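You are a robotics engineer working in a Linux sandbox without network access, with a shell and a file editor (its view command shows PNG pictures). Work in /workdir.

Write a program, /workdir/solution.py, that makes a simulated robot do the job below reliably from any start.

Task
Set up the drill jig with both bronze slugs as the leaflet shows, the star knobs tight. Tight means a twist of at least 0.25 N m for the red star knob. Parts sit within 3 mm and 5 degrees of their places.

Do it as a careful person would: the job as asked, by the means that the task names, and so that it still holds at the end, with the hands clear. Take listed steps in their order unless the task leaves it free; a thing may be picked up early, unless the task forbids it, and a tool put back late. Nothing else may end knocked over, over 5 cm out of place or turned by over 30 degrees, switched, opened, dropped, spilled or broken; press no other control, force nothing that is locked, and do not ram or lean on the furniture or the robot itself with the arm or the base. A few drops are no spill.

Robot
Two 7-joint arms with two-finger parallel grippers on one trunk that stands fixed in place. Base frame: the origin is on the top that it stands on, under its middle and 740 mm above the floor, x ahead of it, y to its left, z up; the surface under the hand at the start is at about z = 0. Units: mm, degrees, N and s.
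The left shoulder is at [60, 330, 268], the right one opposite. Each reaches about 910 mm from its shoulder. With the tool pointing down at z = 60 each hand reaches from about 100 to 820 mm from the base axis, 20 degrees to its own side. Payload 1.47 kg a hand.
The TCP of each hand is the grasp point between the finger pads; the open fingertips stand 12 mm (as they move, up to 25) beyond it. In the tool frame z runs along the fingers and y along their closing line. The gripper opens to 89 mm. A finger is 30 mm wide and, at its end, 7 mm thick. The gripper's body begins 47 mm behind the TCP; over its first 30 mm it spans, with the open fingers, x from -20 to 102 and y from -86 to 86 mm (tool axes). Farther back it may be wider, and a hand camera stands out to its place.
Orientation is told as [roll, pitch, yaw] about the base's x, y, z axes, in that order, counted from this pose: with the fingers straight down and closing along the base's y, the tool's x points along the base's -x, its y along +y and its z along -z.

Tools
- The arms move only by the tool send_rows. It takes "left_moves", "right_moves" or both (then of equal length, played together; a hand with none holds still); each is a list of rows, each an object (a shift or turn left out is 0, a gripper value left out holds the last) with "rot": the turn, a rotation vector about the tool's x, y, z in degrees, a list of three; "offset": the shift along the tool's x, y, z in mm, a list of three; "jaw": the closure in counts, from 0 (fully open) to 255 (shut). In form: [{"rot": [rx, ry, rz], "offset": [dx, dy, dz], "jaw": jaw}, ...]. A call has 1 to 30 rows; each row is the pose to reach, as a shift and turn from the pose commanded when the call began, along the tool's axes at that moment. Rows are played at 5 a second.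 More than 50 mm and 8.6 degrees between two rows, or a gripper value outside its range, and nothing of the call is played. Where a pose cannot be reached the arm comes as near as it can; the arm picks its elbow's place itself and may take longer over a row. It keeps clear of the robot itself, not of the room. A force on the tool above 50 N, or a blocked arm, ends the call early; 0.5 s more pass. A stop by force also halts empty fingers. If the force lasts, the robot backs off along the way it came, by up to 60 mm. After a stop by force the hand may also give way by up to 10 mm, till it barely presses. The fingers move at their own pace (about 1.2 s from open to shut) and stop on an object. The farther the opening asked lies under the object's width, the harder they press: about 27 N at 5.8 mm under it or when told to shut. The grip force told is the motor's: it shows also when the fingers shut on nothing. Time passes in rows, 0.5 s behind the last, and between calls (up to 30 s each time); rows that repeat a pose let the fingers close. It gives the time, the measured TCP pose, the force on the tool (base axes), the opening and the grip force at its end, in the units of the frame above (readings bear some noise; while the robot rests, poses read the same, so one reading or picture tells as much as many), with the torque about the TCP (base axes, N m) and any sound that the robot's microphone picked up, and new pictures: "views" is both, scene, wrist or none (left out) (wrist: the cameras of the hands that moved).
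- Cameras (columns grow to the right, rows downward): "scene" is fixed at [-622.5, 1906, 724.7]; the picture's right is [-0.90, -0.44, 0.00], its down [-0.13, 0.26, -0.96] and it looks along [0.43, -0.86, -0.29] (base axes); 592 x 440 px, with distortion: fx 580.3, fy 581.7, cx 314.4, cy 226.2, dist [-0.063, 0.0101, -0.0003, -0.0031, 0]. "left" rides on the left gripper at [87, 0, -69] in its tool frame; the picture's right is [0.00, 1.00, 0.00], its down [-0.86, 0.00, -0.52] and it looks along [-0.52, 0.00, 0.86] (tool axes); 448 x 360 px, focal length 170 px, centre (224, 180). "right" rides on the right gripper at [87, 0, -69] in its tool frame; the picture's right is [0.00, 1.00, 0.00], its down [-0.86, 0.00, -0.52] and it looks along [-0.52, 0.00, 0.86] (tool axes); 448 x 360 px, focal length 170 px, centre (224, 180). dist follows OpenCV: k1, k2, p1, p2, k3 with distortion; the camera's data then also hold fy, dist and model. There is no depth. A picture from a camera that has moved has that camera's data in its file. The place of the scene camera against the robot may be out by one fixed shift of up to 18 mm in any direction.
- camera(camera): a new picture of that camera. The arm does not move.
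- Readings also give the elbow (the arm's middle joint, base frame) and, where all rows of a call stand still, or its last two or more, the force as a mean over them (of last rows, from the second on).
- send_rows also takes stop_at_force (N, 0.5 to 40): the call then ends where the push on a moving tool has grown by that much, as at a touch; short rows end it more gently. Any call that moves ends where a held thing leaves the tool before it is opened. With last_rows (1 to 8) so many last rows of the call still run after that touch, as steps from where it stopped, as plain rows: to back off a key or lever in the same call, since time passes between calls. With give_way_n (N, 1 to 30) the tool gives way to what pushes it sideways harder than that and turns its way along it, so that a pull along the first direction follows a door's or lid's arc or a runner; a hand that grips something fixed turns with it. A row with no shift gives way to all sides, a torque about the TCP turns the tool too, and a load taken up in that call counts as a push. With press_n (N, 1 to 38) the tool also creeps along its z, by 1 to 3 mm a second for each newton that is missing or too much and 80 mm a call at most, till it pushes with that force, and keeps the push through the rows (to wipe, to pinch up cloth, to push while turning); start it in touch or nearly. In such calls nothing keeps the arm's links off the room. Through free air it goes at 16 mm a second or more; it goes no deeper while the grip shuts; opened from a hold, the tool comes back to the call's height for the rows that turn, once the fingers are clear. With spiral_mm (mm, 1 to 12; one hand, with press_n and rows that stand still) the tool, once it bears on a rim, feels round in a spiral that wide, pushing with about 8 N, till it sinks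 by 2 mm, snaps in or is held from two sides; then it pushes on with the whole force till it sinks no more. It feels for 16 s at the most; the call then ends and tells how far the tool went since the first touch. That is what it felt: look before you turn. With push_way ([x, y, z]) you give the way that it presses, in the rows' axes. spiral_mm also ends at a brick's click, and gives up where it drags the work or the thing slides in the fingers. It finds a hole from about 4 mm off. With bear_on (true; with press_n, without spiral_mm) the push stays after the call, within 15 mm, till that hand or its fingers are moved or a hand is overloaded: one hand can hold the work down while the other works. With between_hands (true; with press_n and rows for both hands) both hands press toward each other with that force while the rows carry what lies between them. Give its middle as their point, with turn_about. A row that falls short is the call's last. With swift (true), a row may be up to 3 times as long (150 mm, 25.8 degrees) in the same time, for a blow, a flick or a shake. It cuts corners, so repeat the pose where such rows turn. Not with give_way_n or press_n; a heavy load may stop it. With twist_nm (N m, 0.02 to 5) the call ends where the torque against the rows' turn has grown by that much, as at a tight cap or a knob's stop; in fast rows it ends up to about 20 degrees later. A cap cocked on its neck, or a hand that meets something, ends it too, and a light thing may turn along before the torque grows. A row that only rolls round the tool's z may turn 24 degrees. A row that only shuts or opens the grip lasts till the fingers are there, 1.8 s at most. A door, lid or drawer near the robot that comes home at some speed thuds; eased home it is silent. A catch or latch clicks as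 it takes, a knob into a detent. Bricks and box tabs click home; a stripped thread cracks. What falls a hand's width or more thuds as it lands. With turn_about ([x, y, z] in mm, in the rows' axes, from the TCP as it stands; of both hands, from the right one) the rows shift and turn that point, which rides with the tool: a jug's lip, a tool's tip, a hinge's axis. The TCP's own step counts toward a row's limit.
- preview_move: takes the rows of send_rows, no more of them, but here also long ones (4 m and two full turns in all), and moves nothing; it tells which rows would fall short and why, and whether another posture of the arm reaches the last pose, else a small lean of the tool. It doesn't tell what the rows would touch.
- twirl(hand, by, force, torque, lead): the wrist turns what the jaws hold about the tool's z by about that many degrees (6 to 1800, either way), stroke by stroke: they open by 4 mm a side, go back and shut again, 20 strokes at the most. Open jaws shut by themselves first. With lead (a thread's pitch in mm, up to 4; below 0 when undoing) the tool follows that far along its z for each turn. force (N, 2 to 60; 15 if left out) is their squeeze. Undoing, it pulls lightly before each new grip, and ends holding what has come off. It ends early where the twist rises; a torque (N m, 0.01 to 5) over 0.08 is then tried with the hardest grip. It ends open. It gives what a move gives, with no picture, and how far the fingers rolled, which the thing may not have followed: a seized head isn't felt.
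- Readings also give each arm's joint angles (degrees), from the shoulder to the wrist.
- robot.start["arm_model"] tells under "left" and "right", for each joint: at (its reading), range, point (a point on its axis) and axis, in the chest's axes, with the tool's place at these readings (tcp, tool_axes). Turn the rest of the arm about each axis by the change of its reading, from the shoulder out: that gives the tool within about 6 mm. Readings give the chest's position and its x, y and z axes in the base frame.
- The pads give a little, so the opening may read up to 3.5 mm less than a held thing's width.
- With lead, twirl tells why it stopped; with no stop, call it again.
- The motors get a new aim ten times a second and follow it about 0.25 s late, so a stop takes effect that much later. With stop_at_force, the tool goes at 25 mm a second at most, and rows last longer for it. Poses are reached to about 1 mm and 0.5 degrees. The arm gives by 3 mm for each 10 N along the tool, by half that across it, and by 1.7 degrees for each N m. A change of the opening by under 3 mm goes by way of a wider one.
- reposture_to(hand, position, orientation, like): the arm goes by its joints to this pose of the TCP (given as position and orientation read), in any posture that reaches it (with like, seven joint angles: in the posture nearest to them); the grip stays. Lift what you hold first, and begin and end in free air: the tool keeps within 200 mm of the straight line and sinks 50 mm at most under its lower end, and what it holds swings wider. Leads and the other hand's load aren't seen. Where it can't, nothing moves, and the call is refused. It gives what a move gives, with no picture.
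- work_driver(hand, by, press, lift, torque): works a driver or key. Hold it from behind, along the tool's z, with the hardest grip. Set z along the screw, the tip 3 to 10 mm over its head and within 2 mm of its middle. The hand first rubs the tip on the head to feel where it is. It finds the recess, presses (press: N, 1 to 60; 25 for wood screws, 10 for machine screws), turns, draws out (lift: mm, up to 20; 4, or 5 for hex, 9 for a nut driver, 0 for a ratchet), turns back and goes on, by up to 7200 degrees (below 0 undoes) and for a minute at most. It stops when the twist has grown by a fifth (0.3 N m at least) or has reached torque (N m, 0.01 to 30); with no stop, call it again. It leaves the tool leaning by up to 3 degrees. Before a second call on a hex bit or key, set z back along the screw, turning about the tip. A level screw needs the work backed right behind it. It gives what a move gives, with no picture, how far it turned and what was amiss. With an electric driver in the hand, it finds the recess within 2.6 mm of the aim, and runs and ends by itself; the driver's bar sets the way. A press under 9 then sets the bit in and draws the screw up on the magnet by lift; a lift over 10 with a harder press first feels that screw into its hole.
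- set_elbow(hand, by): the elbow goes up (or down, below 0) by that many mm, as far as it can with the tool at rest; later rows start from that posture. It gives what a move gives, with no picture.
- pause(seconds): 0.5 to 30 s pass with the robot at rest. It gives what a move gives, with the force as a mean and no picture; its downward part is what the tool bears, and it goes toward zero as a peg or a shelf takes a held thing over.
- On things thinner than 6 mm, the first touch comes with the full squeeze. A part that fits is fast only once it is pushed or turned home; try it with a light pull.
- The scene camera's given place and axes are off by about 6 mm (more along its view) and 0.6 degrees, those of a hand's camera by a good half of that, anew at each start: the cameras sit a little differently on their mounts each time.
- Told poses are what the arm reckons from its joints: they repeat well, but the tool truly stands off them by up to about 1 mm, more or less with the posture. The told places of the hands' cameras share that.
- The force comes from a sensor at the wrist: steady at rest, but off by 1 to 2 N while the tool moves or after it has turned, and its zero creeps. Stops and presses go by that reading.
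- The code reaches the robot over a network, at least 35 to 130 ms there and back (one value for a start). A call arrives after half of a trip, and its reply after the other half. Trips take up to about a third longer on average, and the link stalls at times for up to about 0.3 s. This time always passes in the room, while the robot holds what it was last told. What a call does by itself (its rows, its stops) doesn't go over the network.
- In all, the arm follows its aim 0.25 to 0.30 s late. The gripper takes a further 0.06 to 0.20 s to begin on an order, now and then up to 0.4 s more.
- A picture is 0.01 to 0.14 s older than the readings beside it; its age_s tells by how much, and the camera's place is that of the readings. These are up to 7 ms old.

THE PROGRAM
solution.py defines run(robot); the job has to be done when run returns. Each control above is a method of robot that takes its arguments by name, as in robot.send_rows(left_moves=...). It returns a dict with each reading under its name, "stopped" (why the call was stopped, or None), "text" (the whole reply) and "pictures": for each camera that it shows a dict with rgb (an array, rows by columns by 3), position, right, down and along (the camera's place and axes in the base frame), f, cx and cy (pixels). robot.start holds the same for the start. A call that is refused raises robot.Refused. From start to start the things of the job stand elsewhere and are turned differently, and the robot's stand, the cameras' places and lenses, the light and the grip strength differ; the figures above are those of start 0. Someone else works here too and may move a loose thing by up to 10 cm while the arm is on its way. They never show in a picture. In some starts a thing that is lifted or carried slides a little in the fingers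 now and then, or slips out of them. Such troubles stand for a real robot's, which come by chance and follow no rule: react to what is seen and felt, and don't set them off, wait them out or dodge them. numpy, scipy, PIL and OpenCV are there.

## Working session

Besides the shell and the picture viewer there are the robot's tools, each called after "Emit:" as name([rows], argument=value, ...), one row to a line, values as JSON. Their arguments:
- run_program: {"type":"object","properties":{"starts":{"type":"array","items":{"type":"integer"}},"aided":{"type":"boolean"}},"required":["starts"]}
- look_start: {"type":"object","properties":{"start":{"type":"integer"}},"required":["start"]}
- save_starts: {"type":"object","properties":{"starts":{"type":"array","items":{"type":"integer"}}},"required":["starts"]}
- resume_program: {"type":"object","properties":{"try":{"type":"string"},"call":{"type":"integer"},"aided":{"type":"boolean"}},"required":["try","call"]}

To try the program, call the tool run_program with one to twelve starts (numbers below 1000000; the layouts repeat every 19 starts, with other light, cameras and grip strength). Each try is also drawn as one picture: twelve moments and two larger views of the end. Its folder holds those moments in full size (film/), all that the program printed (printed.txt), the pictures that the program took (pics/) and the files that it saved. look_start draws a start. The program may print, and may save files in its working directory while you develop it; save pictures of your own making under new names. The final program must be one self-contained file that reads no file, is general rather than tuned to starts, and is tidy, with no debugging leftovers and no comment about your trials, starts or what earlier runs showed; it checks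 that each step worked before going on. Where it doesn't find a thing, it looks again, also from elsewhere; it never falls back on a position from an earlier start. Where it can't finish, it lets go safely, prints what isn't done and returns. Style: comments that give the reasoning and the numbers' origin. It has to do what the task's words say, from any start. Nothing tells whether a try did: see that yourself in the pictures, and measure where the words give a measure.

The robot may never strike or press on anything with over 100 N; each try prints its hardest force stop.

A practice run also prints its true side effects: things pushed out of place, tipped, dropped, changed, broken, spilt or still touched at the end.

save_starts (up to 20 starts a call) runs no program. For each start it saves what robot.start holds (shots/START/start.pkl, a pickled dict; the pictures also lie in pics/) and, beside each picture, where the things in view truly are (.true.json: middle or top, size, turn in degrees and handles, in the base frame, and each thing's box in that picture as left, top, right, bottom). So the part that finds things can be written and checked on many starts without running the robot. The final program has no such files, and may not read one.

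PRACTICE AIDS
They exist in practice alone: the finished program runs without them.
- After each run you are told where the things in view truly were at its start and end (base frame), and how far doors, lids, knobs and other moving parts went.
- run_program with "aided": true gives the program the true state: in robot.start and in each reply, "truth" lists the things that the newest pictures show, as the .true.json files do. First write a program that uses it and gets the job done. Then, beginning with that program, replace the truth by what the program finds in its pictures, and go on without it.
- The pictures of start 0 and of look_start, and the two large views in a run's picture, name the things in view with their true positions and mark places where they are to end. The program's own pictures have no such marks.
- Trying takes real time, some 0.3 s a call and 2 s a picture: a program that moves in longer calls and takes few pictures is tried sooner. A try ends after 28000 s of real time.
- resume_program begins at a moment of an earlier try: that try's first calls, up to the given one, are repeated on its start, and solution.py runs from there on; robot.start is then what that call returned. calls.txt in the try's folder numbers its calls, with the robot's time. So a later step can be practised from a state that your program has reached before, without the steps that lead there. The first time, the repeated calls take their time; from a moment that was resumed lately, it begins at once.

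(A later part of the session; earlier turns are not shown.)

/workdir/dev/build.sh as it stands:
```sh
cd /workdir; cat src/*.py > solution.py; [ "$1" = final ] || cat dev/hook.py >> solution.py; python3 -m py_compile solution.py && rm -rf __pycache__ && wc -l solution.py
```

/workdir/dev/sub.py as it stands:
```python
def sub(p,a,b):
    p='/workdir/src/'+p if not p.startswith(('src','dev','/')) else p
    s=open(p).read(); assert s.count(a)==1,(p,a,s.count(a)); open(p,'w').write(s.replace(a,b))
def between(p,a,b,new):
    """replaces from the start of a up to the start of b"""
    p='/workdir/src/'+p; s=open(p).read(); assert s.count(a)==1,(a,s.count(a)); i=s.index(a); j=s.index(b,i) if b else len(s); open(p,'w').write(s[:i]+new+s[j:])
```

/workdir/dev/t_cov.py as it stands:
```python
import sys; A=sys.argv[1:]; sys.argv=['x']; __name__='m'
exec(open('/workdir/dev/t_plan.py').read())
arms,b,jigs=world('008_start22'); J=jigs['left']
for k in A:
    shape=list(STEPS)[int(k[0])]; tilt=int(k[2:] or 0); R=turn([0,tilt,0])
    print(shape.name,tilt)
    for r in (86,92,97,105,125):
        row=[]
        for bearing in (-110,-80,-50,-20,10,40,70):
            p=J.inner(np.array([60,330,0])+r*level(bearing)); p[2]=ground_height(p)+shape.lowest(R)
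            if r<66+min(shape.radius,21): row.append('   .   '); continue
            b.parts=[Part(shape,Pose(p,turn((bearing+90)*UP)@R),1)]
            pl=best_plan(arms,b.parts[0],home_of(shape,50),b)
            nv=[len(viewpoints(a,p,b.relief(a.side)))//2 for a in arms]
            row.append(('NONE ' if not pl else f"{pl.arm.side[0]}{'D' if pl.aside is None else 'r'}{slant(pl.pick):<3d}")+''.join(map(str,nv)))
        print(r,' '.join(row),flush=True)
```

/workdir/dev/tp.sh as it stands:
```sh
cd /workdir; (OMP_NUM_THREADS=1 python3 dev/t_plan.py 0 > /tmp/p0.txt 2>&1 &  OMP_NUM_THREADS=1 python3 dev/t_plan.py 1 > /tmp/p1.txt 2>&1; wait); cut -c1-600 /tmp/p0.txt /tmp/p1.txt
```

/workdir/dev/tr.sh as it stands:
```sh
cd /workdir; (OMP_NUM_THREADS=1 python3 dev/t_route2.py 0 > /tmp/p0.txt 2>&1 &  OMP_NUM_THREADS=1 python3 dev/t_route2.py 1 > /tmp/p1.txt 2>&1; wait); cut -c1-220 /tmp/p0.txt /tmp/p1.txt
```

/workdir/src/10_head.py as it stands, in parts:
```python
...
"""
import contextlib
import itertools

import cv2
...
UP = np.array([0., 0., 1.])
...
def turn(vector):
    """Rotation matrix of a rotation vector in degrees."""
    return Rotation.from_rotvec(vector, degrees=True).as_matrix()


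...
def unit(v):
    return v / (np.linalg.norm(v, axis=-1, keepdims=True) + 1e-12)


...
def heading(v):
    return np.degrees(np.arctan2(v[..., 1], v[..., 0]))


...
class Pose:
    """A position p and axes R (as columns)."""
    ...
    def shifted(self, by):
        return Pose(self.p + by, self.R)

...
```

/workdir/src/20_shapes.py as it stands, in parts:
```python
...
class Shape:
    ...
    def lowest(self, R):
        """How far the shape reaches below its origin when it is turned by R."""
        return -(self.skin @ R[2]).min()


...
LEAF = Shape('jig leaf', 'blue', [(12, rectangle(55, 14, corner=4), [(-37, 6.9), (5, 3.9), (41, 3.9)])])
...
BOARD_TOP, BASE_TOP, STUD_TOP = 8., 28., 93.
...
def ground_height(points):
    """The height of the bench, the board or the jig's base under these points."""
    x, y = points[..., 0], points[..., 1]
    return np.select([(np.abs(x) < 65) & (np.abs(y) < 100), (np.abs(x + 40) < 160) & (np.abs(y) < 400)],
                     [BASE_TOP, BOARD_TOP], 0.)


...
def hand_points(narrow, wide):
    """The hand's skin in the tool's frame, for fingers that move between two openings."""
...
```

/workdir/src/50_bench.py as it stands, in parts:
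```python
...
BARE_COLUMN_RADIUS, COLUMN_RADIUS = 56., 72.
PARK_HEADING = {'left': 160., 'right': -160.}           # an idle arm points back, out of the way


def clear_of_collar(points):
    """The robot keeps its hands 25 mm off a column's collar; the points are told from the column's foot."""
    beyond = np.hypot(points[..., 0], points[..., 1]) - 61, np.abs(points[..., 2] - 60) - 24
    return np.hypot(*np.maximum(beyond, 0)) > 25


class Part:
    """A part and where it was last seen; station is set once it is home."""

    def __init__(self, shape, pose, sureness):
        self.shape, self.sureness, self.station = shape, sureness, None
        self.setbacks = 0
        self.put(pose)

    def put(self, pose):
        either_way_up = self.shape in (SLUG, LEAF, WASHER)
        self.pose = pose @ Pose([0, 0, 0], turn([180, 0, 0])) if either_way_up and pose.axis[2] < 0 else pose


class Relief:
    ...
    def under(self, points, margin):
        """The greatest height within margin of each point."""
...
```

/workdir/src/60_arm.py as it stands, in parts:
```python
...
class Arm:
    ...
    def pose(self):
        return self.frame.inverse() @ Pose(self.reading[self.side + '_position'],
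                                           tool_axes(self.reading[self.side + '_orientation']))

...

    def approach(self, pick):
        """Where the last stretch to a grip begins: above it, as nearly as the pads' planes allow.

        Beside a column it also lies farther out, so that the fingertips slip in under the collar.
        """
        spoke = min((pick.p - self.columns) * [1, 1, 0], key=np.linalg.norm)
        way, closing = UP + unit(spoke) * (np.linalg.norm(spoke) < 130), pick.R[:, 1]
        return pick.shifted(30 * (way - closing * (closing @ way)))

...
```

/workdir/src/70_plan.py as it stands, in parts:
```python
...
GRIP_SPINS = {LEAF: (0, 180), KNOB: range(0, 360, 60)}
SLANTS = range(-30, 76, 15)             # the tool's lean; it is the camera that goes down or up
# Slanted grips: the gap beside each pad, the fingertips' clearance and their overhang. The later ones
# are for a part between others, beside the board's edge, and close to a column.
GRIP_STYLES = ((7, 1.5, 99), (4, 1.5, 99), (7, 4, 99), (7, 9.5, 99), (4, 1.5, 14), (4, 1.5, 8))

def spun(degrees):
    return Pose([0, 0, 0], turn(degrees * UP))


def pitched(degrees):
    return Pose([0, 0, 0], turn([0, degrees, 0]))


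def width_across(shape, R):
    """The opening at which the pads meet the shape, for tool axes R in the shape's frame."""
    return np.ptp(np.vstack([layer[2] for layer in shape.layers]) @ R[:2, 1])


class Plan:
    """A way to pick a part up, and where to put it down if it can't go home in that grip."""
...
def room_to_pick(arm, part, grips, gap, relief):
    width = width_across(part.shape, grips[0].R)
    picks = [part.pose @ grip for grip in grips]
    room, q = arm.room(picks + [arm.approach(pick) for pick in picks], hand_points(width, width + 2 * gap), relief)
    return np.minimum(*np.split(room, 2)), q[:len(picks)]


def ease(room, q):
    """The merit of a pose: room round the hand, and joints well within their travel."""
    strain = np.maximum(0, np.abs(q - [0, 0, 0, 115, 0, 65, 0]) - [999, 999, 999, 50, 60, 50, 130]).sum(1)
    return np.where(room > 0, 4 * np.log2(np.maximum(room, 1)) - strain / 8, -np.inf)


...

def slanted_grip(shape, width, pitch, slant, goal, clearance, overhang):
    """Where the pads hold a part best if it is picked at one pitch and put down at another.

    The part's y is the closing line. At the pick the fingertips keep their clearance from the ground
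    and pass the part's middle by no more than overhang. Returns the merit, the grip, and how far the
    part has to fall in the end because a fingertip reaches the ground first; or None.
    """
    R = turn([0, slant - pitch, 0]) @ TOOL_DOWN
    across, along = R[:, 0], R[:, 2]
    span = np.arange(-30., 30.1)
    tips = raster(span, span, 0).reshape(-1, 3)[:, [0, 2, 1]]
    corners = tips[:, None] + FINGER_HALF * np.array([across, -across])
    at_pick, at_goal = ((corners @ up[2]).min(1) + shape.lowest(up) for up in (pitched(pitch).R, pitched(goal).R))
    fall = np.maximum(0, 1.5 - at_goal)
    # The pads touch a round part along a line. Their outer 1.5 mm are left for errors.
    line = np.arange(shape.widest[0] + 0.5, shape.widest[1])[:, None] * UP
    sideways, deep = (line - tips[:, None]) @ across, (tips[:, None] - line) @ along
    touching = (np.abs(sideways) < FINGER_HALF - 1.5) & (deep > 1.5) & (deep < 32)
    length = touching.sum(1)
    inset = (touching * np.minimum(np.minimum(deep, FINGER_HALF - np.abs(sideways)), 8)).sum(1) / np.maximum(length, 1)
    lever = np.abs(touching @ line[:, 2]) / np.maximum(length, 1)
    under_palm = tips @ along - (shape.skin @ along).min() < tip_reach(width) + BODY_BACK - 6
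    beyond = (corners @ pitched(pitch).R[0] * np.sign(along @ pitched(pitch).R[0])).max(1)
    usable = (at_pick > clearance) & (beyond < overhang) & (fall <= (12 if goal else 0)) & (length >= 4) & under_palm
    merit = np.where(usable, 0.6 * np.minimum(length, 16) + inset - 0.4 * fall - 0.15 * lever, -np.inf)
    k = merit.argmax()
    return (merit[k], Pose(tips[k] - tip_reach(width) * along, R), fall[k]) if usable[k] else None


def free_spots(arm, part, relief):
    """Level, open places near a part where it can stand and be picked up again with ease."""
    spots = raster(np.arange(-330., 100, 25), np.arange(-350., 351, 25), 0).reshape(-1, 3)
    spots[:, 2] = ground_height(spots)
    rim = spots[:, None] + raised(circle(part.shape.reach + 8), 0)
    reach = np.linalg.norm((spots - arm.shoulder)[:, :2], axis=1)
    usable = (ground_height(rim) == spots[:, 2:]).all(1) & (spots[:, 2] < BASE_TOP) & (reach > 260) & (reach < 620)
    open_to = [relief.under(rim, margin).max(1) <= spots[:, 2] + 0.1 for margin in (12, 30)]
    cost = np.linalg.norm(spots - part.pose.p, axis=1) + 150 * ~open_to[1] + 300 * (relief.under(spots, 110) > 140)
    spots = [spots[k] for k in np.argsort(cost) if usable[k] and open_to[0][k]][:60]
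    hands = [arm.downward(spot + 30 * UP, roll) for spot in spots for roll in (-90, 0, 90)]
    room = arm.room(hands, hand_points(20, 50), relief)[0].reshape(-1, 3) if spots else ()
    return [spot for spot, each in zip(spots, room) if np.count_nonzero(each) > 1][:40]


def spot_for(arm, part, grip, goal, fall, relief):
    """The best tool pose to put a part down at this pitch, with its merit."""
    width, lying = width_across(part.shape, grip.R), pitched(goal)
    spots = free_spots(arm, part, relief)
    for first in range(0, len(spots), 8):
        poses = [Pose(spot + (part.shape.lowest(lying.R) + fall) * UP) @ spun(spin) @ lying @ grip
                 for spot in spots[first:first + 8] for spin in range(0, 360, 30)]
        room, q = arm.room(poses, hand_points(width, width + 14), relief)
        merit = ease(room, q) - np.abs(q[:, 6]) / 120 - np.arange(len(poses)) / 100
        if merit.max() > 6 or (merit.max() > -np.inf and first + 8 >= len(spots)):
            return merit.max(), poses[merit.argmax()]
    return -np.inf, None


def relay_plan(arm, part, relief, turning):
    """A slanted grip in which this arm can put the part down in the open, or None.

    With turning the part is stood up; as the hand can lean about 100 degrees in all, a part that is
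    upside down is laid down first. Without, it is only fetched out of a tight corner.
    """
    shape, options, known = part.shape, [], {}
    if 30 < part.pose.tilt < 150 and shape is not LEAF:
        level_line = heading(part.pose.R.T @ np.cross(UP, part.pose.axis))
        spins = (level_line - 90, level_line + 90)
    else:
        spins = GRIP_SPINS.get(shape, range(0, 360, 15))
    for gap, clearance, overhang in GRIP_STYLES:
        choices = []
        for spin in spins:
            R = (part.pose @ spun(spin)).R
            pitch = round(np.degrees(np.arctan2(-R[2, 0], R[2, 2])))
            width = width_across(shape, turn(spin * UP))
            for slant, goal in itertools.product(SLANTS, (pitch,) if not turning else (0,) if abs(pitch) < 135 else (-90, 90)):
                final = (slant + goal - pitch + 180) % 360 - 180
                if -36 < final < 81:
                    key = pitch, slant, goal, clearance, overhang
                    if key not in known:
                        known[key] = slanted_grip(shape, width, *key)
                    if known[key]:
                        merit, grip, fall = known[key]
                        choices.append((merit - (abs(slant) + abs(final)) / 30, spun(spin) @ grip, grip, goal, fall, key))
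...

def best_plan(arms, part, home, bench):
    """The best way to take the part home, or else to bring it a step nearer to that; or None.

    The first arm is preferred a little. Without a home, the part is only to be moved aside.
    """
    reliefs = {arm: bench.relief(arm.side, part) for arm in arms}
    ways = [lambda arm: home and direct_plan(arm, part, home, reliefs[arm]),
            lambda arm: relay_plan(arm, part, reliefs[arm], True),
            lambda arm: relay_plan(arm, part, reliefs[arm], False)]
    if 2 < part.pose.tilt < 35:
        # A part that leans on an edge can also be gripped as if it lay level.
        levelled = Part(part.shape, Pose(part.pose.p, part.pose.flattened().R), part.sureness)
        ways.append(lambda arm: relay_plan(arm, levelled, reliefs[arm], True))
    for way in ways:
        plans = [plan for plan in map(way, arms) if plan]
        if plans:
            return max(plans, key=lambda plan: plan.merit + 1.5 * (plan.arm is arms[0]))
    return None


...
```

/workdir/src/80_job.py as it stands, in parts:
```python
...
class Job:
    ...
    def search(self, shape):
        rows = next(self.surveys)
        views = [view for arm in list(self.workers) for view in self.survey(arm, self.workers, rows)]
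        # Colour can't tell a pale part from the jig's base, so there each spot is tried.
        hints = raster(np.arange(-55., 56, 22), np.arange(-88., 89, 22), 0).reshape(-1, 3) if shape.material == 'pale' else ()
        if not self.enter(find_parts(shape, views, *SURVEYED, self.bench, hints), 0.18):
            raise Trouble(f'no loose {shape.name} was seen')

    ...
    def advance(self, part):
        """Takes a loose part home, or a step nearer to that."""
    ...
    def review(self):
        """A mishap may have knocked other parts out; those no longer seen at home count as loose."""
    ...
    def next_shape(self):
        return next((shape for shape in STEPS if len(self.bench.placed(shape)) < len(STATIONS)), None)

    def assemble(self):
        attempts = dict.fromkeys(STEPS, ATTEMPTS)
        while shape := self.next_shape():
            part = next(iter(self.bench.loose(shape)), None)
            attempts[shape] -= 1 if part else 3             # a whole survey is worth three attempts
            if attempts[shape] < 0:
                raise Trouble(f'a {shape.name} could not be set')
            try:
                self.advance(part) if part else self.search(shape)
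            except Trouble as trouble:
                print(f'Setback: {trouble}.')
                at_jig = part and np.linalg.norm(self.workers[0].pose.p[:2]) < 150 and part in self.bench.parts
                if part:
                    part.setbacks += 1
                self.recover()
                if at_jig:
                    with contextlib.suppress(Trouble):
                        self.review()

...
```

```bash
cd /workdir; python3 - <<'E'
exec(open('/workdir/dev/sub.py').read())
between('70_plan.py',"# Slanted grips: the gap beside","\n\ndef spun","")
sub('70_plan.py',"    for gap, clearance, overhang in GRIP_STYLES:","""    # The gap beside each pad, the fingertips' clearance and their overhang: in the open, between other
    # parts, beside the board's edge, and beside a column with the fingertips under or outside its collar.
    to_collar = np.linalg.norm(arm.spoke(part.pose.p)) - COLLAR_RADIUS
    styles = [(7, 1.5, 99), (4, 1.5, 99), (7, 4, 99), (7, 9.5, 99)]
    for gap, clearance, overhang in styles + [(4, 1.5, to_collar - off) for off in (17, 24) if to_collar < 60]:""")
sub('60_arm.py',"""    def approach(self, pick):""",'''    def spoke(self, point):
        """The level way from the nearest column to a point."""
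        return min((point - self.columns) * [1, 1, 0], key=np.linalg.norm)

    def approach(self, pick):''')
sub('60_arm.py',"""        spoke = min((pick.p - self.columns) * [1, 1, 0], key=np.linalg.norm)
        way, closing = UP + unit(spoke) * (np.linalg.norm(spoke) < 130), pick.R[:, 1]
""","""        spoke, closing = self.spoke(pick.p), pick.R[:, 1]
        way = UP + unit(spoke) * (np.linalg.norm(spoke) < 130)
""")
between('50_bench.py',"def clear_of_collar","class Part:",'''def clear_of_collar(points):
    """The robot keeps its hands 23 mm off a column's collar; the points are told from the column's foot."""
    beyond = np.hypot(points[..., 0], points[..., 1]) - COLLAR_RADIUS, np.abs(points[..., 2] - 60) - 24
    return np.hypot(*np.maximum(beyond, 0)) > 23


''')
sub('50_bench.py',"PARK_HEADING = {","COLLAR_RADIUS = 61.                                     # from 36 to 84 mm up a column is this wide\nPARK_HEADING = {")
E
(OMP_NUM_THREADS=1 python3 dev/t_cov.py 4,180 4 0 > /tmp/p0.txt 2>&1 &  OMP_NUM_THREADS=1 python3 dev/t_cov.py 1 2 6 > /tmp/p1.txt 2>&1; wait); cat /tmp/p0.txt /tmp/p1.txt;  bash dev/tp.sh
```

```text
drill guide 180
86 NONE 11 NONE 11 NONE 11 NONE 11 NONE 11 NONE 11 NONE 10
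92 NONE 11 NONE 11 NONE 11 rr15 11 NONE 11 NONE 11 NONE 10
97 NONE 11 lr30 11 rr15 11 rr15 11 lr30 11 lr30 11 lr30 10
105 NONE 11 rr15 11 rr15 11 rr60 11 rr15 11 lr30 11 lr30 10
125 rr75 11 rr60 11 rr60 11 rr60 11 rr60 11 lr30 11 lr30 10
drill guide 0
86 NONE 11 lr30 11 rr15 11 rr15 11 lr30 11 lr30 11 lr30 10
92 NONE 11 lr30 11 rr15 11 rr15 11 lr30 11 lr30 11 lr30 10
97 NONE 11 rr15 11 rr15 11 rr15 11 lr30 11 lr30 11 lr30 10
105 NONE 11 rr15 11 rr15 11 rr15 11 lr30 11 lr30 11 lr30 10
125 rr75 11 rD0  11 rD0  11 rD0  11 rr15 11 lr30 11 lr30 10
rest pillar 0
86 NONE 11 NONE 11 NONE 11 NONE 11 NONE 11 NONE 11 NONE 10
92 NONE 11 lr30 11 lr30 11 rr15 11 lr30 11 lr30 11 lr30 10
97 NONE 11 rr15 11 lr30 11 rr15 11 lr30 11 lr30 11 lr30 10
105 NONE 11 rr15 11 rr15 11 rr15 11 lr30 11 lr30 11 lr30 10
125 lr45 11 rD0  11 rD0  11 rD0  11 lr30 11 lr30 11 lr30 10
seat ring 0
86    .       .       .       .       .       .       .   
92 NONE 11 lr30 11 rr15 11 rr15 11 lr30 11 lr30 11 lr30 10
97 NONE 11 rr15 11 rr15 11 rr15 11 lr30 11 lr30 11 lr30 10
105 NONE 11 lr30 11 rr15 11 rr15 11 lr30 11 lr30 11 lr30 10
125 lr45 11 rD0  11 rD0  11 rD0  11 lr30 11 lr30 11 lr30 10
slug 0
86 NONE 11 lr30 11 lr30 11 rr15 11 lr30 11 lr30 11 lr30 10
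92 NONE 11 lr30 11 rr15 11 rr15 11 lr30 11 lr30 11 lr30 10
97 NONE 11 rr15 11 rr15 11 rr15 11 lr30 11 lr30 11 lr30 10
105 NONE 11 rr15 11 rr15 11 rr15 11 lr30 11 lr30 11 lr30 10
125 lr45 11 rD0  11 rD0  11 rD0  11 lr30 11 lr30 11 lr30 10
star knob 0
86 NONE 11 NONE 11 NONE 11 NONE 11 NONE 11 NONE 11 NONE 10
92 NONE 11 NONE 11 NONE 11 NONE 11 NONE 11 NONE 11 NONE 10
97 NONE 11 NONE 11 NONE 11 NONE 11 NONE 11 NONE 11 NONE 10
105 NONE 11 NONE 11 NONE 11 NONE 11 NONE 11 NONE 11 NONE 10
125 NONE 11 rr15 11 rr15 11 rr15 11 rr15 11 lr30 11 lr30 10
start0 16s turn slug@[260, 373]/0 l 15>15 m44; turn guide@[163, -47]/179 l 15>74 m25; turn guide@[79, -119]/90 l 0>0 m41; turn guide@[79, -119]/90 l 0>0 m43; turn guide@[79, -119]/90 l 0>0 m43; turn guide@[156, 346]/177 l 30>57 m13; turn guide@[431, 355]/90 l 0>0 m43; turn guide@[431, 355]/90 r 60>30 m20; tight washer@[254, 205]/0 6.5 l
start20 4s tight washer@[255, 205]/0 6.5 l
start22 6s turn knob@[212, -333]/0 l 0>0 m44
start24 6s tight washer@[256, 204]/0 6.6 l; turn knob@[148, 232]/0 r 15>15 m42
start26 7s turn slug@[151, 261]/0 r 15>15 m44; tight washer@[256, 205]/0 6.6 l
start28 5s turn leaf@[205, 317]/23 r 60>60 m12
start31 9s turn pillar@[510, -169]/90 l 30>30 m31; turn pillar@[230, -220]/90 l 15>75 m34; turn ring@[146, 238]/14 r 18>26 m43
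start33 4s tight washer@[254, 157]/0 7.2 l
start36 4s tight washer@[254, 205]/0 6.5 l
start10 11s turn slug@[177, -39]/89 l 60>29 m37; turn guide@[576, 298]/91 l 30>30 m26; turn guide@[481, 206]/91 l 0>0 m43; turn guide@[456, 206]/91 r 60>31 m33; tight washer@[256, 206]/0 6.5 l
start21 6s tight washer@[255, 157]/0 7.2 l; turn knob@[187, -115]/57 l 30>27 m40
start23 9s turn slug@[75, -158]/0 l 0>0 m45; turn guide@[177, -304]/0 l 15>15 m42
start25 5s tight washer@[257, 205]/0 6.6 l
start27 7s tight washer@[205, 107]/0 7.3 l; turn knob@[170, -393]/0 r 30>30 m40; turn knob@[70, 66]/0 r 15>15 m40
start30 6s turn knob@[195, -405]/52 r 30>30 m38; turn knob@[304, -421]/52 r 0>52 m32
start32 6s tight washer@[254, 204]/0 6.5 l; turn knob@[193, -83]/57 l 15>42 m38
start35 7s turn slug@[243, -410]/0 l 30>30 m43; tight guide@[504, -53]/0 7.3 l
start37 7s turn slug@[278, 375]/0 l 15>15 m44; tight washer@[257, 205]/0 6.6 l
```

```bash
cd /workdir; python3 - <<'E'
exec(open('/workdir/dev/sub.py').read())
between('70_plan.py',"def spot_for(arm","def best_plan",'''def spot_for(arm, part, grip, goal, fall, relief):
    """The best tool pose to put a part down at this pitch, with its merit."""
    shape, width, lying = part.shape, width_across(part.shape, grip.R), pitched(goal)
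    places = [Pose(spot + (shape.lowest(lying.R) + fall) * UP) @ spun(spin) @ lying
              for spot in free_spots(arm, part, relief) for spin in range(0, 360, 30)]
    if places:
        room, q = arm.room([place @ grip for place in places], hand_points(width, width + 14), relief)
        merit = ease(room, q) - np.abs(q[:, 6]) / 120 - np.arange(len(places)) / 100
        for k in np.argsort(-merit)[:min(25, np.count_nonzero(room))]:
            # A part that is left lying has to lie so that it can be stood up next.
            if not is_lying(shape, lying) or relay_grips(arm, Part(shape, places[k].shifted(-fall * UP), 1), relief, True):
                return merit[k], places[k] @ grip
    return -np.inf, None


def is_lying(shape, pose):
    return 30 < pose.tilt < 150 and shape is not LEAF


def relay_grips(arm, part, relief, turning):
    """The slanted grips in which this arm can take the part, the best first.

    With turning the part is to be stood up; as the hand can lean about 100 degrees in all, a part
    that is upside down is laid down first. Without, it is only fetched out of a tight corner.
    """
    shape, options = part.shape, []
    level_line = heading(part.pose.R.T @ np.cross(UP, part.pose.axis))
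    spins = (level_line - 90, level_line + 90) if is_lying(shape, part.pose) else GRIP_SPINS.get(shape, range(0, 360, 15))
    # The gap beside each pad, the fingertips' clearance and their overhang: in the open, between other
    # parts, beside the board's edge, and beside a column with the fingertips under or outside its collar.
    to_collar = round(np.linalg.norm(arm.spoke(part.pose.p)) - COLLAR_RADIUS)
    styles = [(7, 1.5, 99), (4, 1.5, 99), (7, 4, 99), (7, 9.5, 99)]
    for gap, clearance, overhang in styles + [(4, 1.5, to_collar - off) for off in (17, 24) if to_collar < 60]:
        choices = []
        for spin in spins:
            R = (part.pose @ spun(spin)).R
            pitch = round(np.degrees(np.arctan2(-R[2, 0], R[2, 2])))
            width = round(width_across(shape, turn(spin * UP)))
            goals = (pitch,) if not turning else (0,) if abs(pitch) < 135 else (-90, 90)
            for slant, goal in itertools.product(SLANTS, goals):
                final = (slant + goal - pitch + 180) % 360 - 180
                if -36 < final < 81 and (found := slanted_grip(shape, width, pitch, slant, goal, clearance, overhang)):
                    merit, grip, fall = found
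                    choices.append((merit - (abs(slant) + abs(final)) / 30, spun(spin) @ grip, (grip, goal, fall)))
        if choices:
            room, q = room_to_pick(arm, part, [grip for _, grip, _ in choices], gap, relief)
            options += [(merit + extra - (7 - gap) / 2, gap, grip, landing)
                        for (merit, grip, landing), extra in zip(choices, ease(room, q)) if extra > -np.inf]
    return sorted(options, key=lambda option: -option[0])


def relay_plan(arm, part, relief, turning):
    """The best slanted grip in which this arm can put the part down in the open, or None."""
    best, tried = None, []
    for merit, gap, grip, landing in relay_grips(arm, part, relief, turning):
        if landing not in tried and len(tried) < 4:
            tried.append(landing)
            extra, aside = spot_for(arm, part, *landing, relief)
            if merit + extra > (best.merit if best else -np.inf):
                best = Plan(merit + extra, arm, part, grip, gap, aside)
    return best


''')
sub('70_plan.py',"def slanted_grip(","@functools.cache\ndef slanted_grip(")
sub('10_head.py',"import contextlib\n","import contextlib\nimport functools\n")
E
bash dev/tp.sh
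```

```text
start0 13s turn slug@[260, 373]/0 l 15>15 m44; turn guide@[163, -47]/179 r 15>75 m23; turn guide@[254, -44]/90 l 15>75 m31; turn guide@[156, 346]/177 l 30>57 m13; turn guide@[255, 131]/90 l 15>75 m30; tight washer@[254, 205]/0 6.5 l
start20 4s tight washer@[255, 205]/0 6.5 l
start22 6s turn knob@[212, -333]/0 l 0>0 m44
start24 6s tight washer@[256, 204]/0 6.6 l; turn knob@[148, 232]/0 r 15>15 m42
start26 7s turn slug@[151, 261]/0 r 15>15 m44; tight washer@[256, 205]/0 6.6 l
start28 5s turn leaf@[205, 317]/23 r 60>60 m12
start31 9s turn pillar@[510, -169]/90 l 30>30 m31; turn pillar@[230, -220]/90 l 15>75 m34; turn ring@[146, 238]/14 r 18>26 m43
start33 4s tight washer@[254, 157]/0 7.2 l
start36 4s tight washer@[254, 205]/0 6.5 l
start10 8s turn slug@[177, -39]/89 l 30>59 m36; turn guide@[576, 298]/91 l 30>30 m26; turn guide@[481, 206]/91 l 15>76 m29; tight washer@[256, 206]/0 6.5 l
start21 6s tight washer@[255, 157]/0 7.2 l; turn knob@[187, -115]/57 l 30>27 m40
start23 9s turn slug@[75, -158]/0 l 0>0 m45; turn guide@[177, -304]/0 l 15>15 m42
start25 4s tight washer@[257, 205]/0 6.6 l
start27 7s tight washer@[205, 107]/0 7.3 l; turn knob@[170, -393]/0 r 30>30 m40; turn knob@[70, 66]/0 r 15>15 m40
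start30 6s turn knob@[195, -405]/52 r 30>30 m38; turn knob@[304, -421]/52 r 0>52 m32
start32 6s tight washer@[254, 204]/0 6.5 l; turn knob@[193, -83]/57 l 15>42 m39
start35 7s turn slug@[243, -410]/0 l 30>30 m43; tight guide@[504, -53]/0 7.3 l
start37 7s turn slug@[278, 375]/0 l 15>15 m44; tight washer@[257, 205]/0 6.6 l
```

```bash
cd /workdir; python3 - <<'E'
exec(open('/workdir/dev/sub.py').read())
sub('70_plan.py',"""    usable = (ground_height(rim) == spots[:, 2:]).all(1) & (spots[:, 2] < BASE_TOP) & (reach > 260) & (reach < 620)
""","""    usable = ((ground_height(rim) == spots[:, 2:]).all(1) & (spots[:, 2] < BASE_TOP) & (reach > 260) & (reach < 620)
              & (relief.under(spots, 100) < 120))
""")
sub('70_plan.py'," + 150 * ~open_to[1] + 300 * (relief.under(spots, 110) > 140)"," + 150 * ~open_to[1]")
E
bash dev/tp.sh; (OMP_NUM_THREADS=1 python3 dev/mkposes.py 0 > /tmp/p0.txt 2>&1 &  OMP_NUM_THREADS=1 python3 dev/mkposes.py 1 > /tmp/p1.txt 2>&1; wait); cat /tmp/p0.txt /tmp/p1.txt; bash dev/tr.sh
```

```text
start0 13s turn slug@[260, 373]/0 l 15>15 m44; turn guide@[163, -47]/179 l 15>75 m22; turn guide@[255, 31]/90 l 15>75 m32; turn guide@[156, 346]/177 l 30>57 m13; turn guide@[255, 131]/90 l 15>75 m30; tight washer@[254, 205]/0 6.5 l
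start20 4s tight washer@[255, 205]/0 6.5 l
start22 7s turn knob@[212, -333]/0 l 0>0 m44
start24 6s tight washer@[256, 204]/0 6.6 l; turn knob@[148, 232]/0 r 15>15 m42
start26 7s turn slug@[151, 261]/0 r 15>15 m44; tight washer@[256, 205]/0 6.6 l
start28 5s turn leaf@[205, 317]/23 r 60>60 m12
start31 9s turn pillar@[510, -169]/90 l 30>30 m31; turn pillar@[205, -220]/90 l 15>75 m32; turn ring@[146, 238]/14 r 18>26 m43
start33 5s tight washer@[254, 157]/0 7.2 l
start36 5s tight washer@[254, 205]/0 6.5 l
start10 9s turn slug@[177, -39]/89 l 15>74 m36; turn guide@[576, 298]/91 l 30>30 m26; turn guide@[481, 206]/91 l 15>76 m29; tight washer@[256, 206]/0 6.5 l
start21 6s tight washer@[255, 157]/0 7.2 l; turn knob@[187, -115]/57 l 30>27 m40
start23 9s turn slug@[75, -158]/0 l 0>0 m45; turn guide@[177, -304]/0 l 15>15 m42
start25 5s tight washer@[257, 205]/0 6.6 l
start27 8s tight washer@[205, 107]/0 7.3 l; turn knob@[170, -393]/0 r 30>30 m40; turn knob@[70, 66]/0 r 15>15 m40
start30 7s turn knob@[195, -405]/52 r 30>30 m38; turn knob@[304, -421]/52 r 0>52 m32
start32 7s tight washer@[254, 204]/0 6.5 l; turn knob@[193, -83]/57 l 15>42 m40
start35 7s turn slug@[243, -410]/0 l 30>30 m43; tight guide@[504, -53]/0 7.3 l
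start37 7s turn slug@[278, 375]/0 l 15>15 m44; tight washer@[257, 205]/0 6.6 l
009_start31 NO PLAN washer [135. -87.   2.] 0
62
008_start25 NO PLAN rest pillar [ 348. -163.   17.] 90
009_start35 NO VIEW slug [ 185. -487.   18.] 0
62
0 of 517 45s slowest 0.3
005_start10 left pick>aside star knob [389. 235. 109.] 15 [315. 364. 102.] 75 [ 23. -10.   0. 149. -20.  47. -61.] [ -66.   -7.    0.  178.   82.   76. -171.]
009_start32 left pick>aside slug [231.  26. 109.] 15 [316. 362. 102.] 75 [ 54. -11.   0. 151.  22.  43.  72.] [ -65.   -7.    0.  178.   82.   76. -171.]
009_start32 left pick>aside star knob [303. -52. 109.] 15 [313. 363. 102.] 75 [  59.    1.    0.  142.  -19.   26. -131.] [ -66.   -7.    0.  178.   81.   76. -171.]
3 of 519 46s slowest 0.3
```

```bash
cd /workdir; python3 - <<'E'
exec(open('/workdir/dev/sub.py').read())
sub('80_job.py',"""                self.advance(part) if part else self.search(shape)
""","""                self.advance(part) if part else self.search(shape)
                if not self.next_shape():
                    self.review()
""")
E
bash dev/build.sh
```

```text
1909 solution.py
```

Emit:
run_program(starts=[76,49], aided=true)

```text
start 76: the program ran to its end; ended at 1302 s after 689 calls; force stops 0; side effects: none; picture: runs/015_start76/film.png
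truly, at the start (base frame, mm): white seat ring middle [470.0, 205.0, 19.0], turned -90.0 degrees; bronze slug middle [260.0, 373.0, 26.0], turned 111.0 degrees; rest pillar middle [160.0, -67.0, 31.0], turned -48.0 degrees; blue jig leaf middle [263.0, 108.0, 14.0], turned 55.0 degrees; black drill guide middle [156.0, 346.0, 11.0], turned -37.0 degrees; thick washer middle [255.0, 205.0, 18.0], turned -90.0 degrees; white seat ring middle [280.0, -1.0, 19.0], turned -134.0 degrees; bronze slug middle [254.0, -302.0, 26.0], turned -147.0 degrees; rest pillar middle [157.0, 141.0, 31.0], turned -178.0 degrees; blue jig leaf middle [478.0, -283.0, 14.0], turned -108.0 degrees; black drill guide middle [163.0, -47.0, 11.0], turned 74.0 degrees; thick washer middle [255.0, -145.0, 18.0], turned -90.0 degrees; red star knob middle [333.0, 358.0, 20.0], turned -7.0 degrees; red star knob middle [466.0, -160.0, 20.0], turned -155.0 degrees; jig base middle [410.0, 30.0, 51.0], turned -90.0 degrees; drill jig leaflet middle [638.0, 30.0, 133.0], turned -90.0 degrees
truly, at the end (base frame, mm): white seat ring middle [376.0, 80.0, 27.0], turned -107.0 degrees; bronze slug middle [377.0, 80.0, 46.0], turned 67.0 degrees; rest pillar middle [454.0, -20.0, 48.0], turned -108.0 degrees; blue jig leaf middle [413.0, 80.0, 70.0], turned -90.0 degrees; black drill guide middle [376.0, 79.0, 76.0], turned 93.0 degrees; thick washer middle [255.0, 205.0, 18.0], turned -90.0 degrees; white seat ring middle [376.0, -20.0, 27.0], turned -167.0 degrees; bronze slug middle [376.0, -20.0, 46.0], turned -98.0 degrees; blue jig leaf middle [413.0, -20.0, 70.0], turned -90.0 degrees; black drill guide middle [99.0, -244.0, 11.0], turned -134.0 degrees; thick washer middle [255.0, -145.0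, 18.0], turned -90.0 degrees; red star knob middle [333.0, 358.0, 20.0], turned -7.0 degrees; red star knob middle [466.0, -160.0, 20.0], turned -155.0 degrees
truly, parts that move: brown mailer left lid wing turns from 90 (shut) to 0 (open) degrees: 0 at the start, 0 to 0 on the way, 0 at the end; brown mailer left back ear turns from 90 (shut) to 0 (open) degrees: 0 at the start, 0 to 0 on the way, 0 at the end; brown mailer left outer wall turns from 90 (shut) to 0 (open) degrees: 0 at the start, 0 to 0 on the way, 0 at the end; brown mailer back wall turns from 90 (shut) to 0 (open) degrees: -0 at the start, -0 to -0 on the way, -0 at the end; brown mailer lid turns from 90 (shut) to 0 (open) degrees: -0 at the start, -0 to -0 on the way, -0 at the end; brown mailer left wall top turns from 90 (shut) to 0 (open) degrees: 0 at the start, 0 to 0 on the way, 0 at the end; brown mailer left inner wall turns from 90 (shut) to 0 (open) degrees: 0 at the start, 0 to 0 on the way, 0 at the end
[309] Setback: the drill guide slipped out of the fingers.
[328] Setback: the drill guide is not where it was.
[452] Setback: the drill guide slipped out of the fingers.
[459] Setback: the drill guide is not where it was.
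[471] Setback: the fingers met something on their way to the drill guide.
[487] Setback: the fingers met something on their way to the drill guide.
[505] Setback: the fingers met something on their way to the drill guide.
[559] Setback: the drill guide slipped out of the fingers.
[567] Setback: the drill guide is not where it was.
[577] Setback: the drill guide is not where it was.
[666] Setback: the fingers can't get at the drill guide.
[672] Setback: the fingers can't get at the drill guide.
[678] Setback: the fingers can't get at the drill guide.
[680] Giving up: a drill guide could not be set.
[689] Not done: 1 x drill guide, 2 x washer, 2 x star knob

start 49: the program ran to its end; ended at 1207 s after 487 calls; force stops 0; side effects: none; picture: runs/015_start49/film.png
truly, at the start (base frame, mm): white seat ring middle [498.0, 85.0, 19.0], turned 153.0 degrees; bronze slug middle [276.0, 31.0, 26.0], turned -39.0 degrees; rest pillar middle [89.0, 170.0, 31.0], turned -97.0 degrees; blue jig leaf middle [362.0, 269.0, 14.0], turned -79.0 degrees; black drill guide middle [405.0, 113.0, 19.0], turned 57.0 degrees; thick washer middle [255.0, 105.0, 18.0], turned -90.0 degrees; white seat ring middle [412.0, -232.0, 19.0], turned 3.0 degrees; bronze slug middle [162.0, 3.0, 18.0], turned -31.0 degrees; rest pillar middle [244.0, -32.0, 39.0], turned -132.0 degrees; blue jig leaf middle [377.0, -413.0, 14.0], turned 98.0 degrees; black drill guide middle [145.0, -108.0, 11.0], turned -130.0 degrees; thick washer middle [255.0, -245.0, 18.0], turned -90.0 degrees; red star knob middle [153.0, 93.0, 12.0], turned 149.0 degrees; red star knob middle [197.0, -404.0, 14.0], turned -33.0 degrees; jig base middle [410.0, -70.0, 51.0], turned -90.0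 degrees; jig kit board middle [370.0, -70.0, 10.0], turned -90.0 degrees
truly, at the end (base frame, mm): white seat ring middle [376.0, -19.0, 27.0], turned 139.0 degrees; bronze slug middle [376.0, -120.0, 46.0], turned -62.0 degrees; rest pillar middle [454.0, -20.0, 48.0], turned -143.0 degrees; blue jig leaf middle [414.0, -20.0, 70.0], turned -91.0 degrees; black drill guide middle [377.0, -19.0, 76.0], turned 51.0 degrees; thick washer middle [418.0, -21.0, 78.0], turned -90.0 degrees; white seat ring middle [376.0, -120.0, 27.0], turned 15.0 degrees; bronze slug middle [376.0, -19.0, 46.0], turned -74.0 degrees; rest pillar middle [454.0, -120.0, 48.0], turned -171.0 degrees; blue jig leaf middle [414.0, -120.0, 70.0], turned -90.0 degrees; black drill guide middle [376.0, -120.0, 76.0], turned -160.0 degrees; thick washer middle [418.0, -120.0, 78.0], turned -60.0 degrees; red star knob middle [418.0, -20.0, 92.0], turned 156.0 degrees; red star knob middle [418.0, -120.0, 92.0], turned 49.0 degrees
truly, parts that move: brown mailer left back ear turns from 90 (shut) to 0 (open) degrees: 0 at the start, 0 to 0 on the way, 0 at the end; brown mailer left wall top turns from 90 (shut) to 0 (open) degrees: 0 at the start, 0 to 0 on the way, 0 at the end; brown mailer left inner wall turns from 90 (shut) to 0 (open) degrees: 0 at the start, 0 to 0 on the way, 0 at the end; brown mailer left outer wall turns from 90 (shut) to 0 (open) degrees: 0 at the start, 0 to 0 on the way, 0 at the end
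[130] Setback: the fingers shut at 0 mm instead of on the seat ring.
[137] Setback: the seat ring is not where it was.
[170] Setback: the seat ring slipped out of the fingers.
[487] The jig is set up and both star knobs are tight.
```

```bash
cd /workdir; awk 'NR>=85' runs/015_start76/dev.txt | cut -c1-250
```

```text
[280 529s] felt 0.5 [0.1, -0.5, 0.5] [-0.1, -0.2, -1.9]
[284 534s] athome 1 [0.7, -0.7, -0.2] tilt 0.2 sup 0.87 sure 0.87 true-est [-0.5, 0.8, 0.2] tilt 0
[284 534s] >>> The jig leaf at the left station is set.
[301 566s] find drill guide 2 80 [([-253.0, 317.0, 11.0], 180, 0.62)]
[301 566s] inspected left drill guide [-253.3, 316.5, 10.7] 180 true-est [-0.6, -0.1, 0.3] tilt 180
[301 566s] plan left merit 9.3 slant 30 aside ([-137.0, 110.0, 35.0], 60)
[305 577s] grasped w 22.0 want 21.0 err [-0.8, 0.5, 1.2]
[308 586s] STOP send_rows stopped in row 20 (left hand): the held thing left the tool; the commanded pose is now the measured one
[309 587s] >>> Setback: the drill guide slipped out of the fingers.
[328 621s] find drill guide 2 80 [([-156.0, 176.0, 21.0], 167, 0.26)]
[328 621s] find drill guide 2 340 [([-223.0, 109.0, 11.0], 180, 0.73), ([-35.0, 94.0, 19.0], 59, 0.29), ([-56.0, 101.0, 18.0], 69, 0.27), ([-89.0, 323.0, 18.0], 90, 0.26)]
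[328 621s] >>> Setback: the drill guide is not where it was.
[334 634s] find drill guide 2 80 [([-224.0, 109.0, 11.0], 180, 0.68)]
[334 634s] inspected right drill guide [-223.6, 108.6, 11.0] 180 true-est [-0.1, 0.6, -0.0] tilt 180
[334 634s] plan right merit 27.7 slant 60 aside ([-247.0, 139.0, 31.0], 30)
[341 649s] grasped w 21.6 want 21.0 err [0.2, 0.1, -0.2]
[372 706s] find drill guide 2 79 [([-258.0, 131.0, 10.0], 69, 0.65)]
[372 706s] inspected left drill guide [-258.5, 130.7, 9.9] 69 true-est [-0.4, -0.3, 0.1] tilt 68
[372 706s] plan right merit 35.5 slant 15 aside ([-241.0, 150.0, 29.0], 54)
[389 742s] grasped w 21.6 want 21.0 err [-0.6, -0.1, 0.9]
[409 775s] find drill guide 2 80 [([-255.0, 151.0, 11.0], 0, 0.78)]
[409 775s] inspected right drill guide [-255.4, 150.6, 10.9] 0 true-est [-0.3, -0.3, 0.1] tilt 0
[409 775s] plan right merit 14.3 slant 0 aside None
[413 784s] grasped w 22.0 want 21.0 err [-0.4, 0.3, 0.0]
[417 791s] inhand [0.1, 0.2, 0.1, 0.0, -0.0, -0.0] sup 0.75 ex 36 true-est [-0.5, -0.0, 0.4] tilt 1
[417 791s] home [0.5, -0.3, 0.0]
[420 796s] felt -1.0 [-0.2, -0.1, -1.0] [-0.4, -0.2, 0.5]
[424 802s] athome 1 [0.4, -0.3, -0.8] tilt 0.0 sup 0.79 sure 0.79 true-est [-0.2, -0.5, 0.2] tilt 0
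[424 802s] >>> The drill guide at the left station is set.
[441 838s] find drill guide 2 80 [([-247.0, -77.0, 11.0], 180, 0.63)]
[441 838s] inspected left drill guide [-246.6, -77.0, 11.0] 180 true-est [-0.3, 0.4, 0.0] tilt 180
[441 838s] plan left merit 27.1 slant 60 aside ([-255.0, -116.0, 31.0], 30)
[448 853s] grasped w 22.0 want 21.0 err [0.4, 0.1, -0.2]
[451 861s] STOP send_rows stopped in row 18 (left hand): the held thing left the tool; the commanded pose is now the measured one
[452 862s] >>> Setback: the drill guide slipped out of the fingers.
[459 874s] find drill guide 2 80 [([-268.0, -95.0, 10.0], 69, 0.0)]
[459 874s] find drill guide 2 340 [([-366.0, -118.0, 11.0], 180, 0.65), ([-330.0, 40.0, 10.0], 90, 0.09), ([-343.0, 72.0, 10.0], 69, 0.08), ([-343.0, 24.0, 10.0], 90, 0.07)]
[459 874s] >>> Setback: the drill guide is not where it was.
[465 886s] find drill guide 2 80 [([-366.0, -118.0, 11.0], 180, 0.63)]
[465 886s] inspected left drill guide [-366.4, -118.0, 11.0] 180 true-est [0.5, 0.5, -0.0] tilt 180
[465 886s] plan left merit 29.4 slant 75 aside ([-255.0, -136.0, 30.0], 15)
[471 903s] >>> Setback: the fingers met something on their way to the drill guide.
[481 921s] find drill guide 2 80 [([-367.0, -118.0, 11.0], 180, 0.66)]
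[481 921s] inspected left drill guide [-366.7, -118.0, 10.9] 180 true-est [0.8, 0.5, 0.1] tilt 180
[481 921s] plan left merit 29.4 slant 75 aside ([-255.0, -136.0, 30.0], 15)
[487 937s] >>> Setback: the fingers met something on their way to the drill guide.
[497 954s] find drill guide 2 80 [([-367.0, -118.0, 11.0], 180, 0.65)]
[497 954s] inspected left drill guide [-366.6, -117.9, 10.8] 180 true-est [0.7, 0.3, 0.2] tilt 180
[497 954s] plan left merit 28.1 slant 75 aside ([-255.0, -136.0, 30.0], 15)
[505 974s] >>> Setback: the fingers met something on their way to the drill guide.
[516 992s] find drill guide 2 80 [([-366.0, -118.0, 11.0], 180, 0.62)]
[516 992s] inspected left drill guide [-366.3, -117.7, 10.9] 180 true-est [0.4, 0.1, 0.1] tilt 180
[516 992s] plan left merit 26.4 slant 60 aside ([-266.0, -183.0, 31.0], 30)
[523 1010s] grasped w 21.6 want 21.0 err [0.6, -0.1, -0.1]
[538 1043s] find drill guide 2 80 [([-278.0, -172.0, 11.0], 90, 0.67)]
[538 1043s] inspected left drill guide [-278.5, -171.8, 10.6] 90 true-est [0.5, 0.2, 0.4] tilt 90
[538 1043s] plan right merit 27.4 slant 15 aside ([-165.0, -58.0, 30.0], 75)
[554 1079s] grasped w 21.6 want 21.0 err [-0.1, -0.2, 0.3]
[558 1090s] STOP send_rows stopped in row 10 (right hand): the held thing left the tool; the commanded pose is now the measured one
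[558 1090s] TEXT send_rows heard: thud
[559 1092s] >>> Setback: the drill guide slipped out of the fingers.
[567 1105s] find drill guide 2 80 [([-171.0, -66.0, 18.0], 69, 0.12)]
[567 1105s] find drill guide 2 340 [([-89.0, -234.0, 19.0], 0, 0.42), ([-42.0, 44.0, 86.0], 90, 0.32), ([-36.0, 60.0, 38.0], 69, 0.27), ([-17.0, 86.0, 39.0], 180, 0.25)]
[567 1105s] >>> Setback: the drill guide is not where it was.
[573 1115s] find drill guide 2 80 [([-90.0, -246.0, 21.0], 157, 0.28)]
[573 1115s] find drill guide 2 340 [([56.0, -103.0, 18.0], 69, 0.34), ([-60.0, -103.0, 21.0], 71, 0.32), ([-90.0, -246.0, 21.0], 157, 0.28), ([-90.0, -174.0, 19.0], 180, 0.19)]
[577 1124s] find drill guide 4 340 [([59.0, -91.0, 21.0], 47, 0.38), ([-39.0, -96.0, 22.0], 60, 0.31), ([-55.0, -94.0, 18.0], 69, 0.3), ([-90.0, -246.0, 19.0], 180, 0.28)]
[577 1124s] >>> Setback: the drill guide is not where it was.
[651 1242s] find drill guide 27 630 [([-311.0, -274.0, 11.0], 90, 0.65), ([-34.0, 50.0, 87.0], 180, 0.41), ([-90.0, 246.0, 19.0], 180, 0.22), ([-89.0, -245.0, 20.0], 176, 0.21)]
[666 1269s] find drill guide 2 80 [([-311.0, -274.0, 11.0], 90, 0.7)]
[666 1269s] inspected right drill guide [-310.9, -274.0, 10.6] 90 true-est [-0.0, 0.3, 0.4] tilt 90
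[666 1269s] >>> Setback: the fingers can't get at the drill guide.
[672 1278s] find drill guide 2 80 [([-311.0, -274.0, 11.0], 90, 0.71)]
[672 1278s] inspected right drill guide [-311.0, -273.9, 10.7] 90 true-est [0.0, 0.2, 0.3] tilt 90
[672 1278s] >>> Setback: the fingers can't get at the drill guide.
[678 1286s] find drill guide 2 80 [([-311.0, -274.0, 11.0], 90, 0.72)]
[678 1286s] inspected right drill guide [-310.9, -273.9, 10.6] 90 true-est [-0.1, 0.2, 0.4] tilt 90
[678 1286s] >>> Setback: the fingers can't get at the drill guide.
[680 1289s] >>> Giving up: a drill guide could not be set.
[689 1302s] >>> Not done: 1 x drill guide, 2 x washer, 2 x star knob
[689 1302s] end 1655s real {'send_rows': 718, 'reposture_to': 634, 'send_rowsV': 193, 'pause': 10}
```

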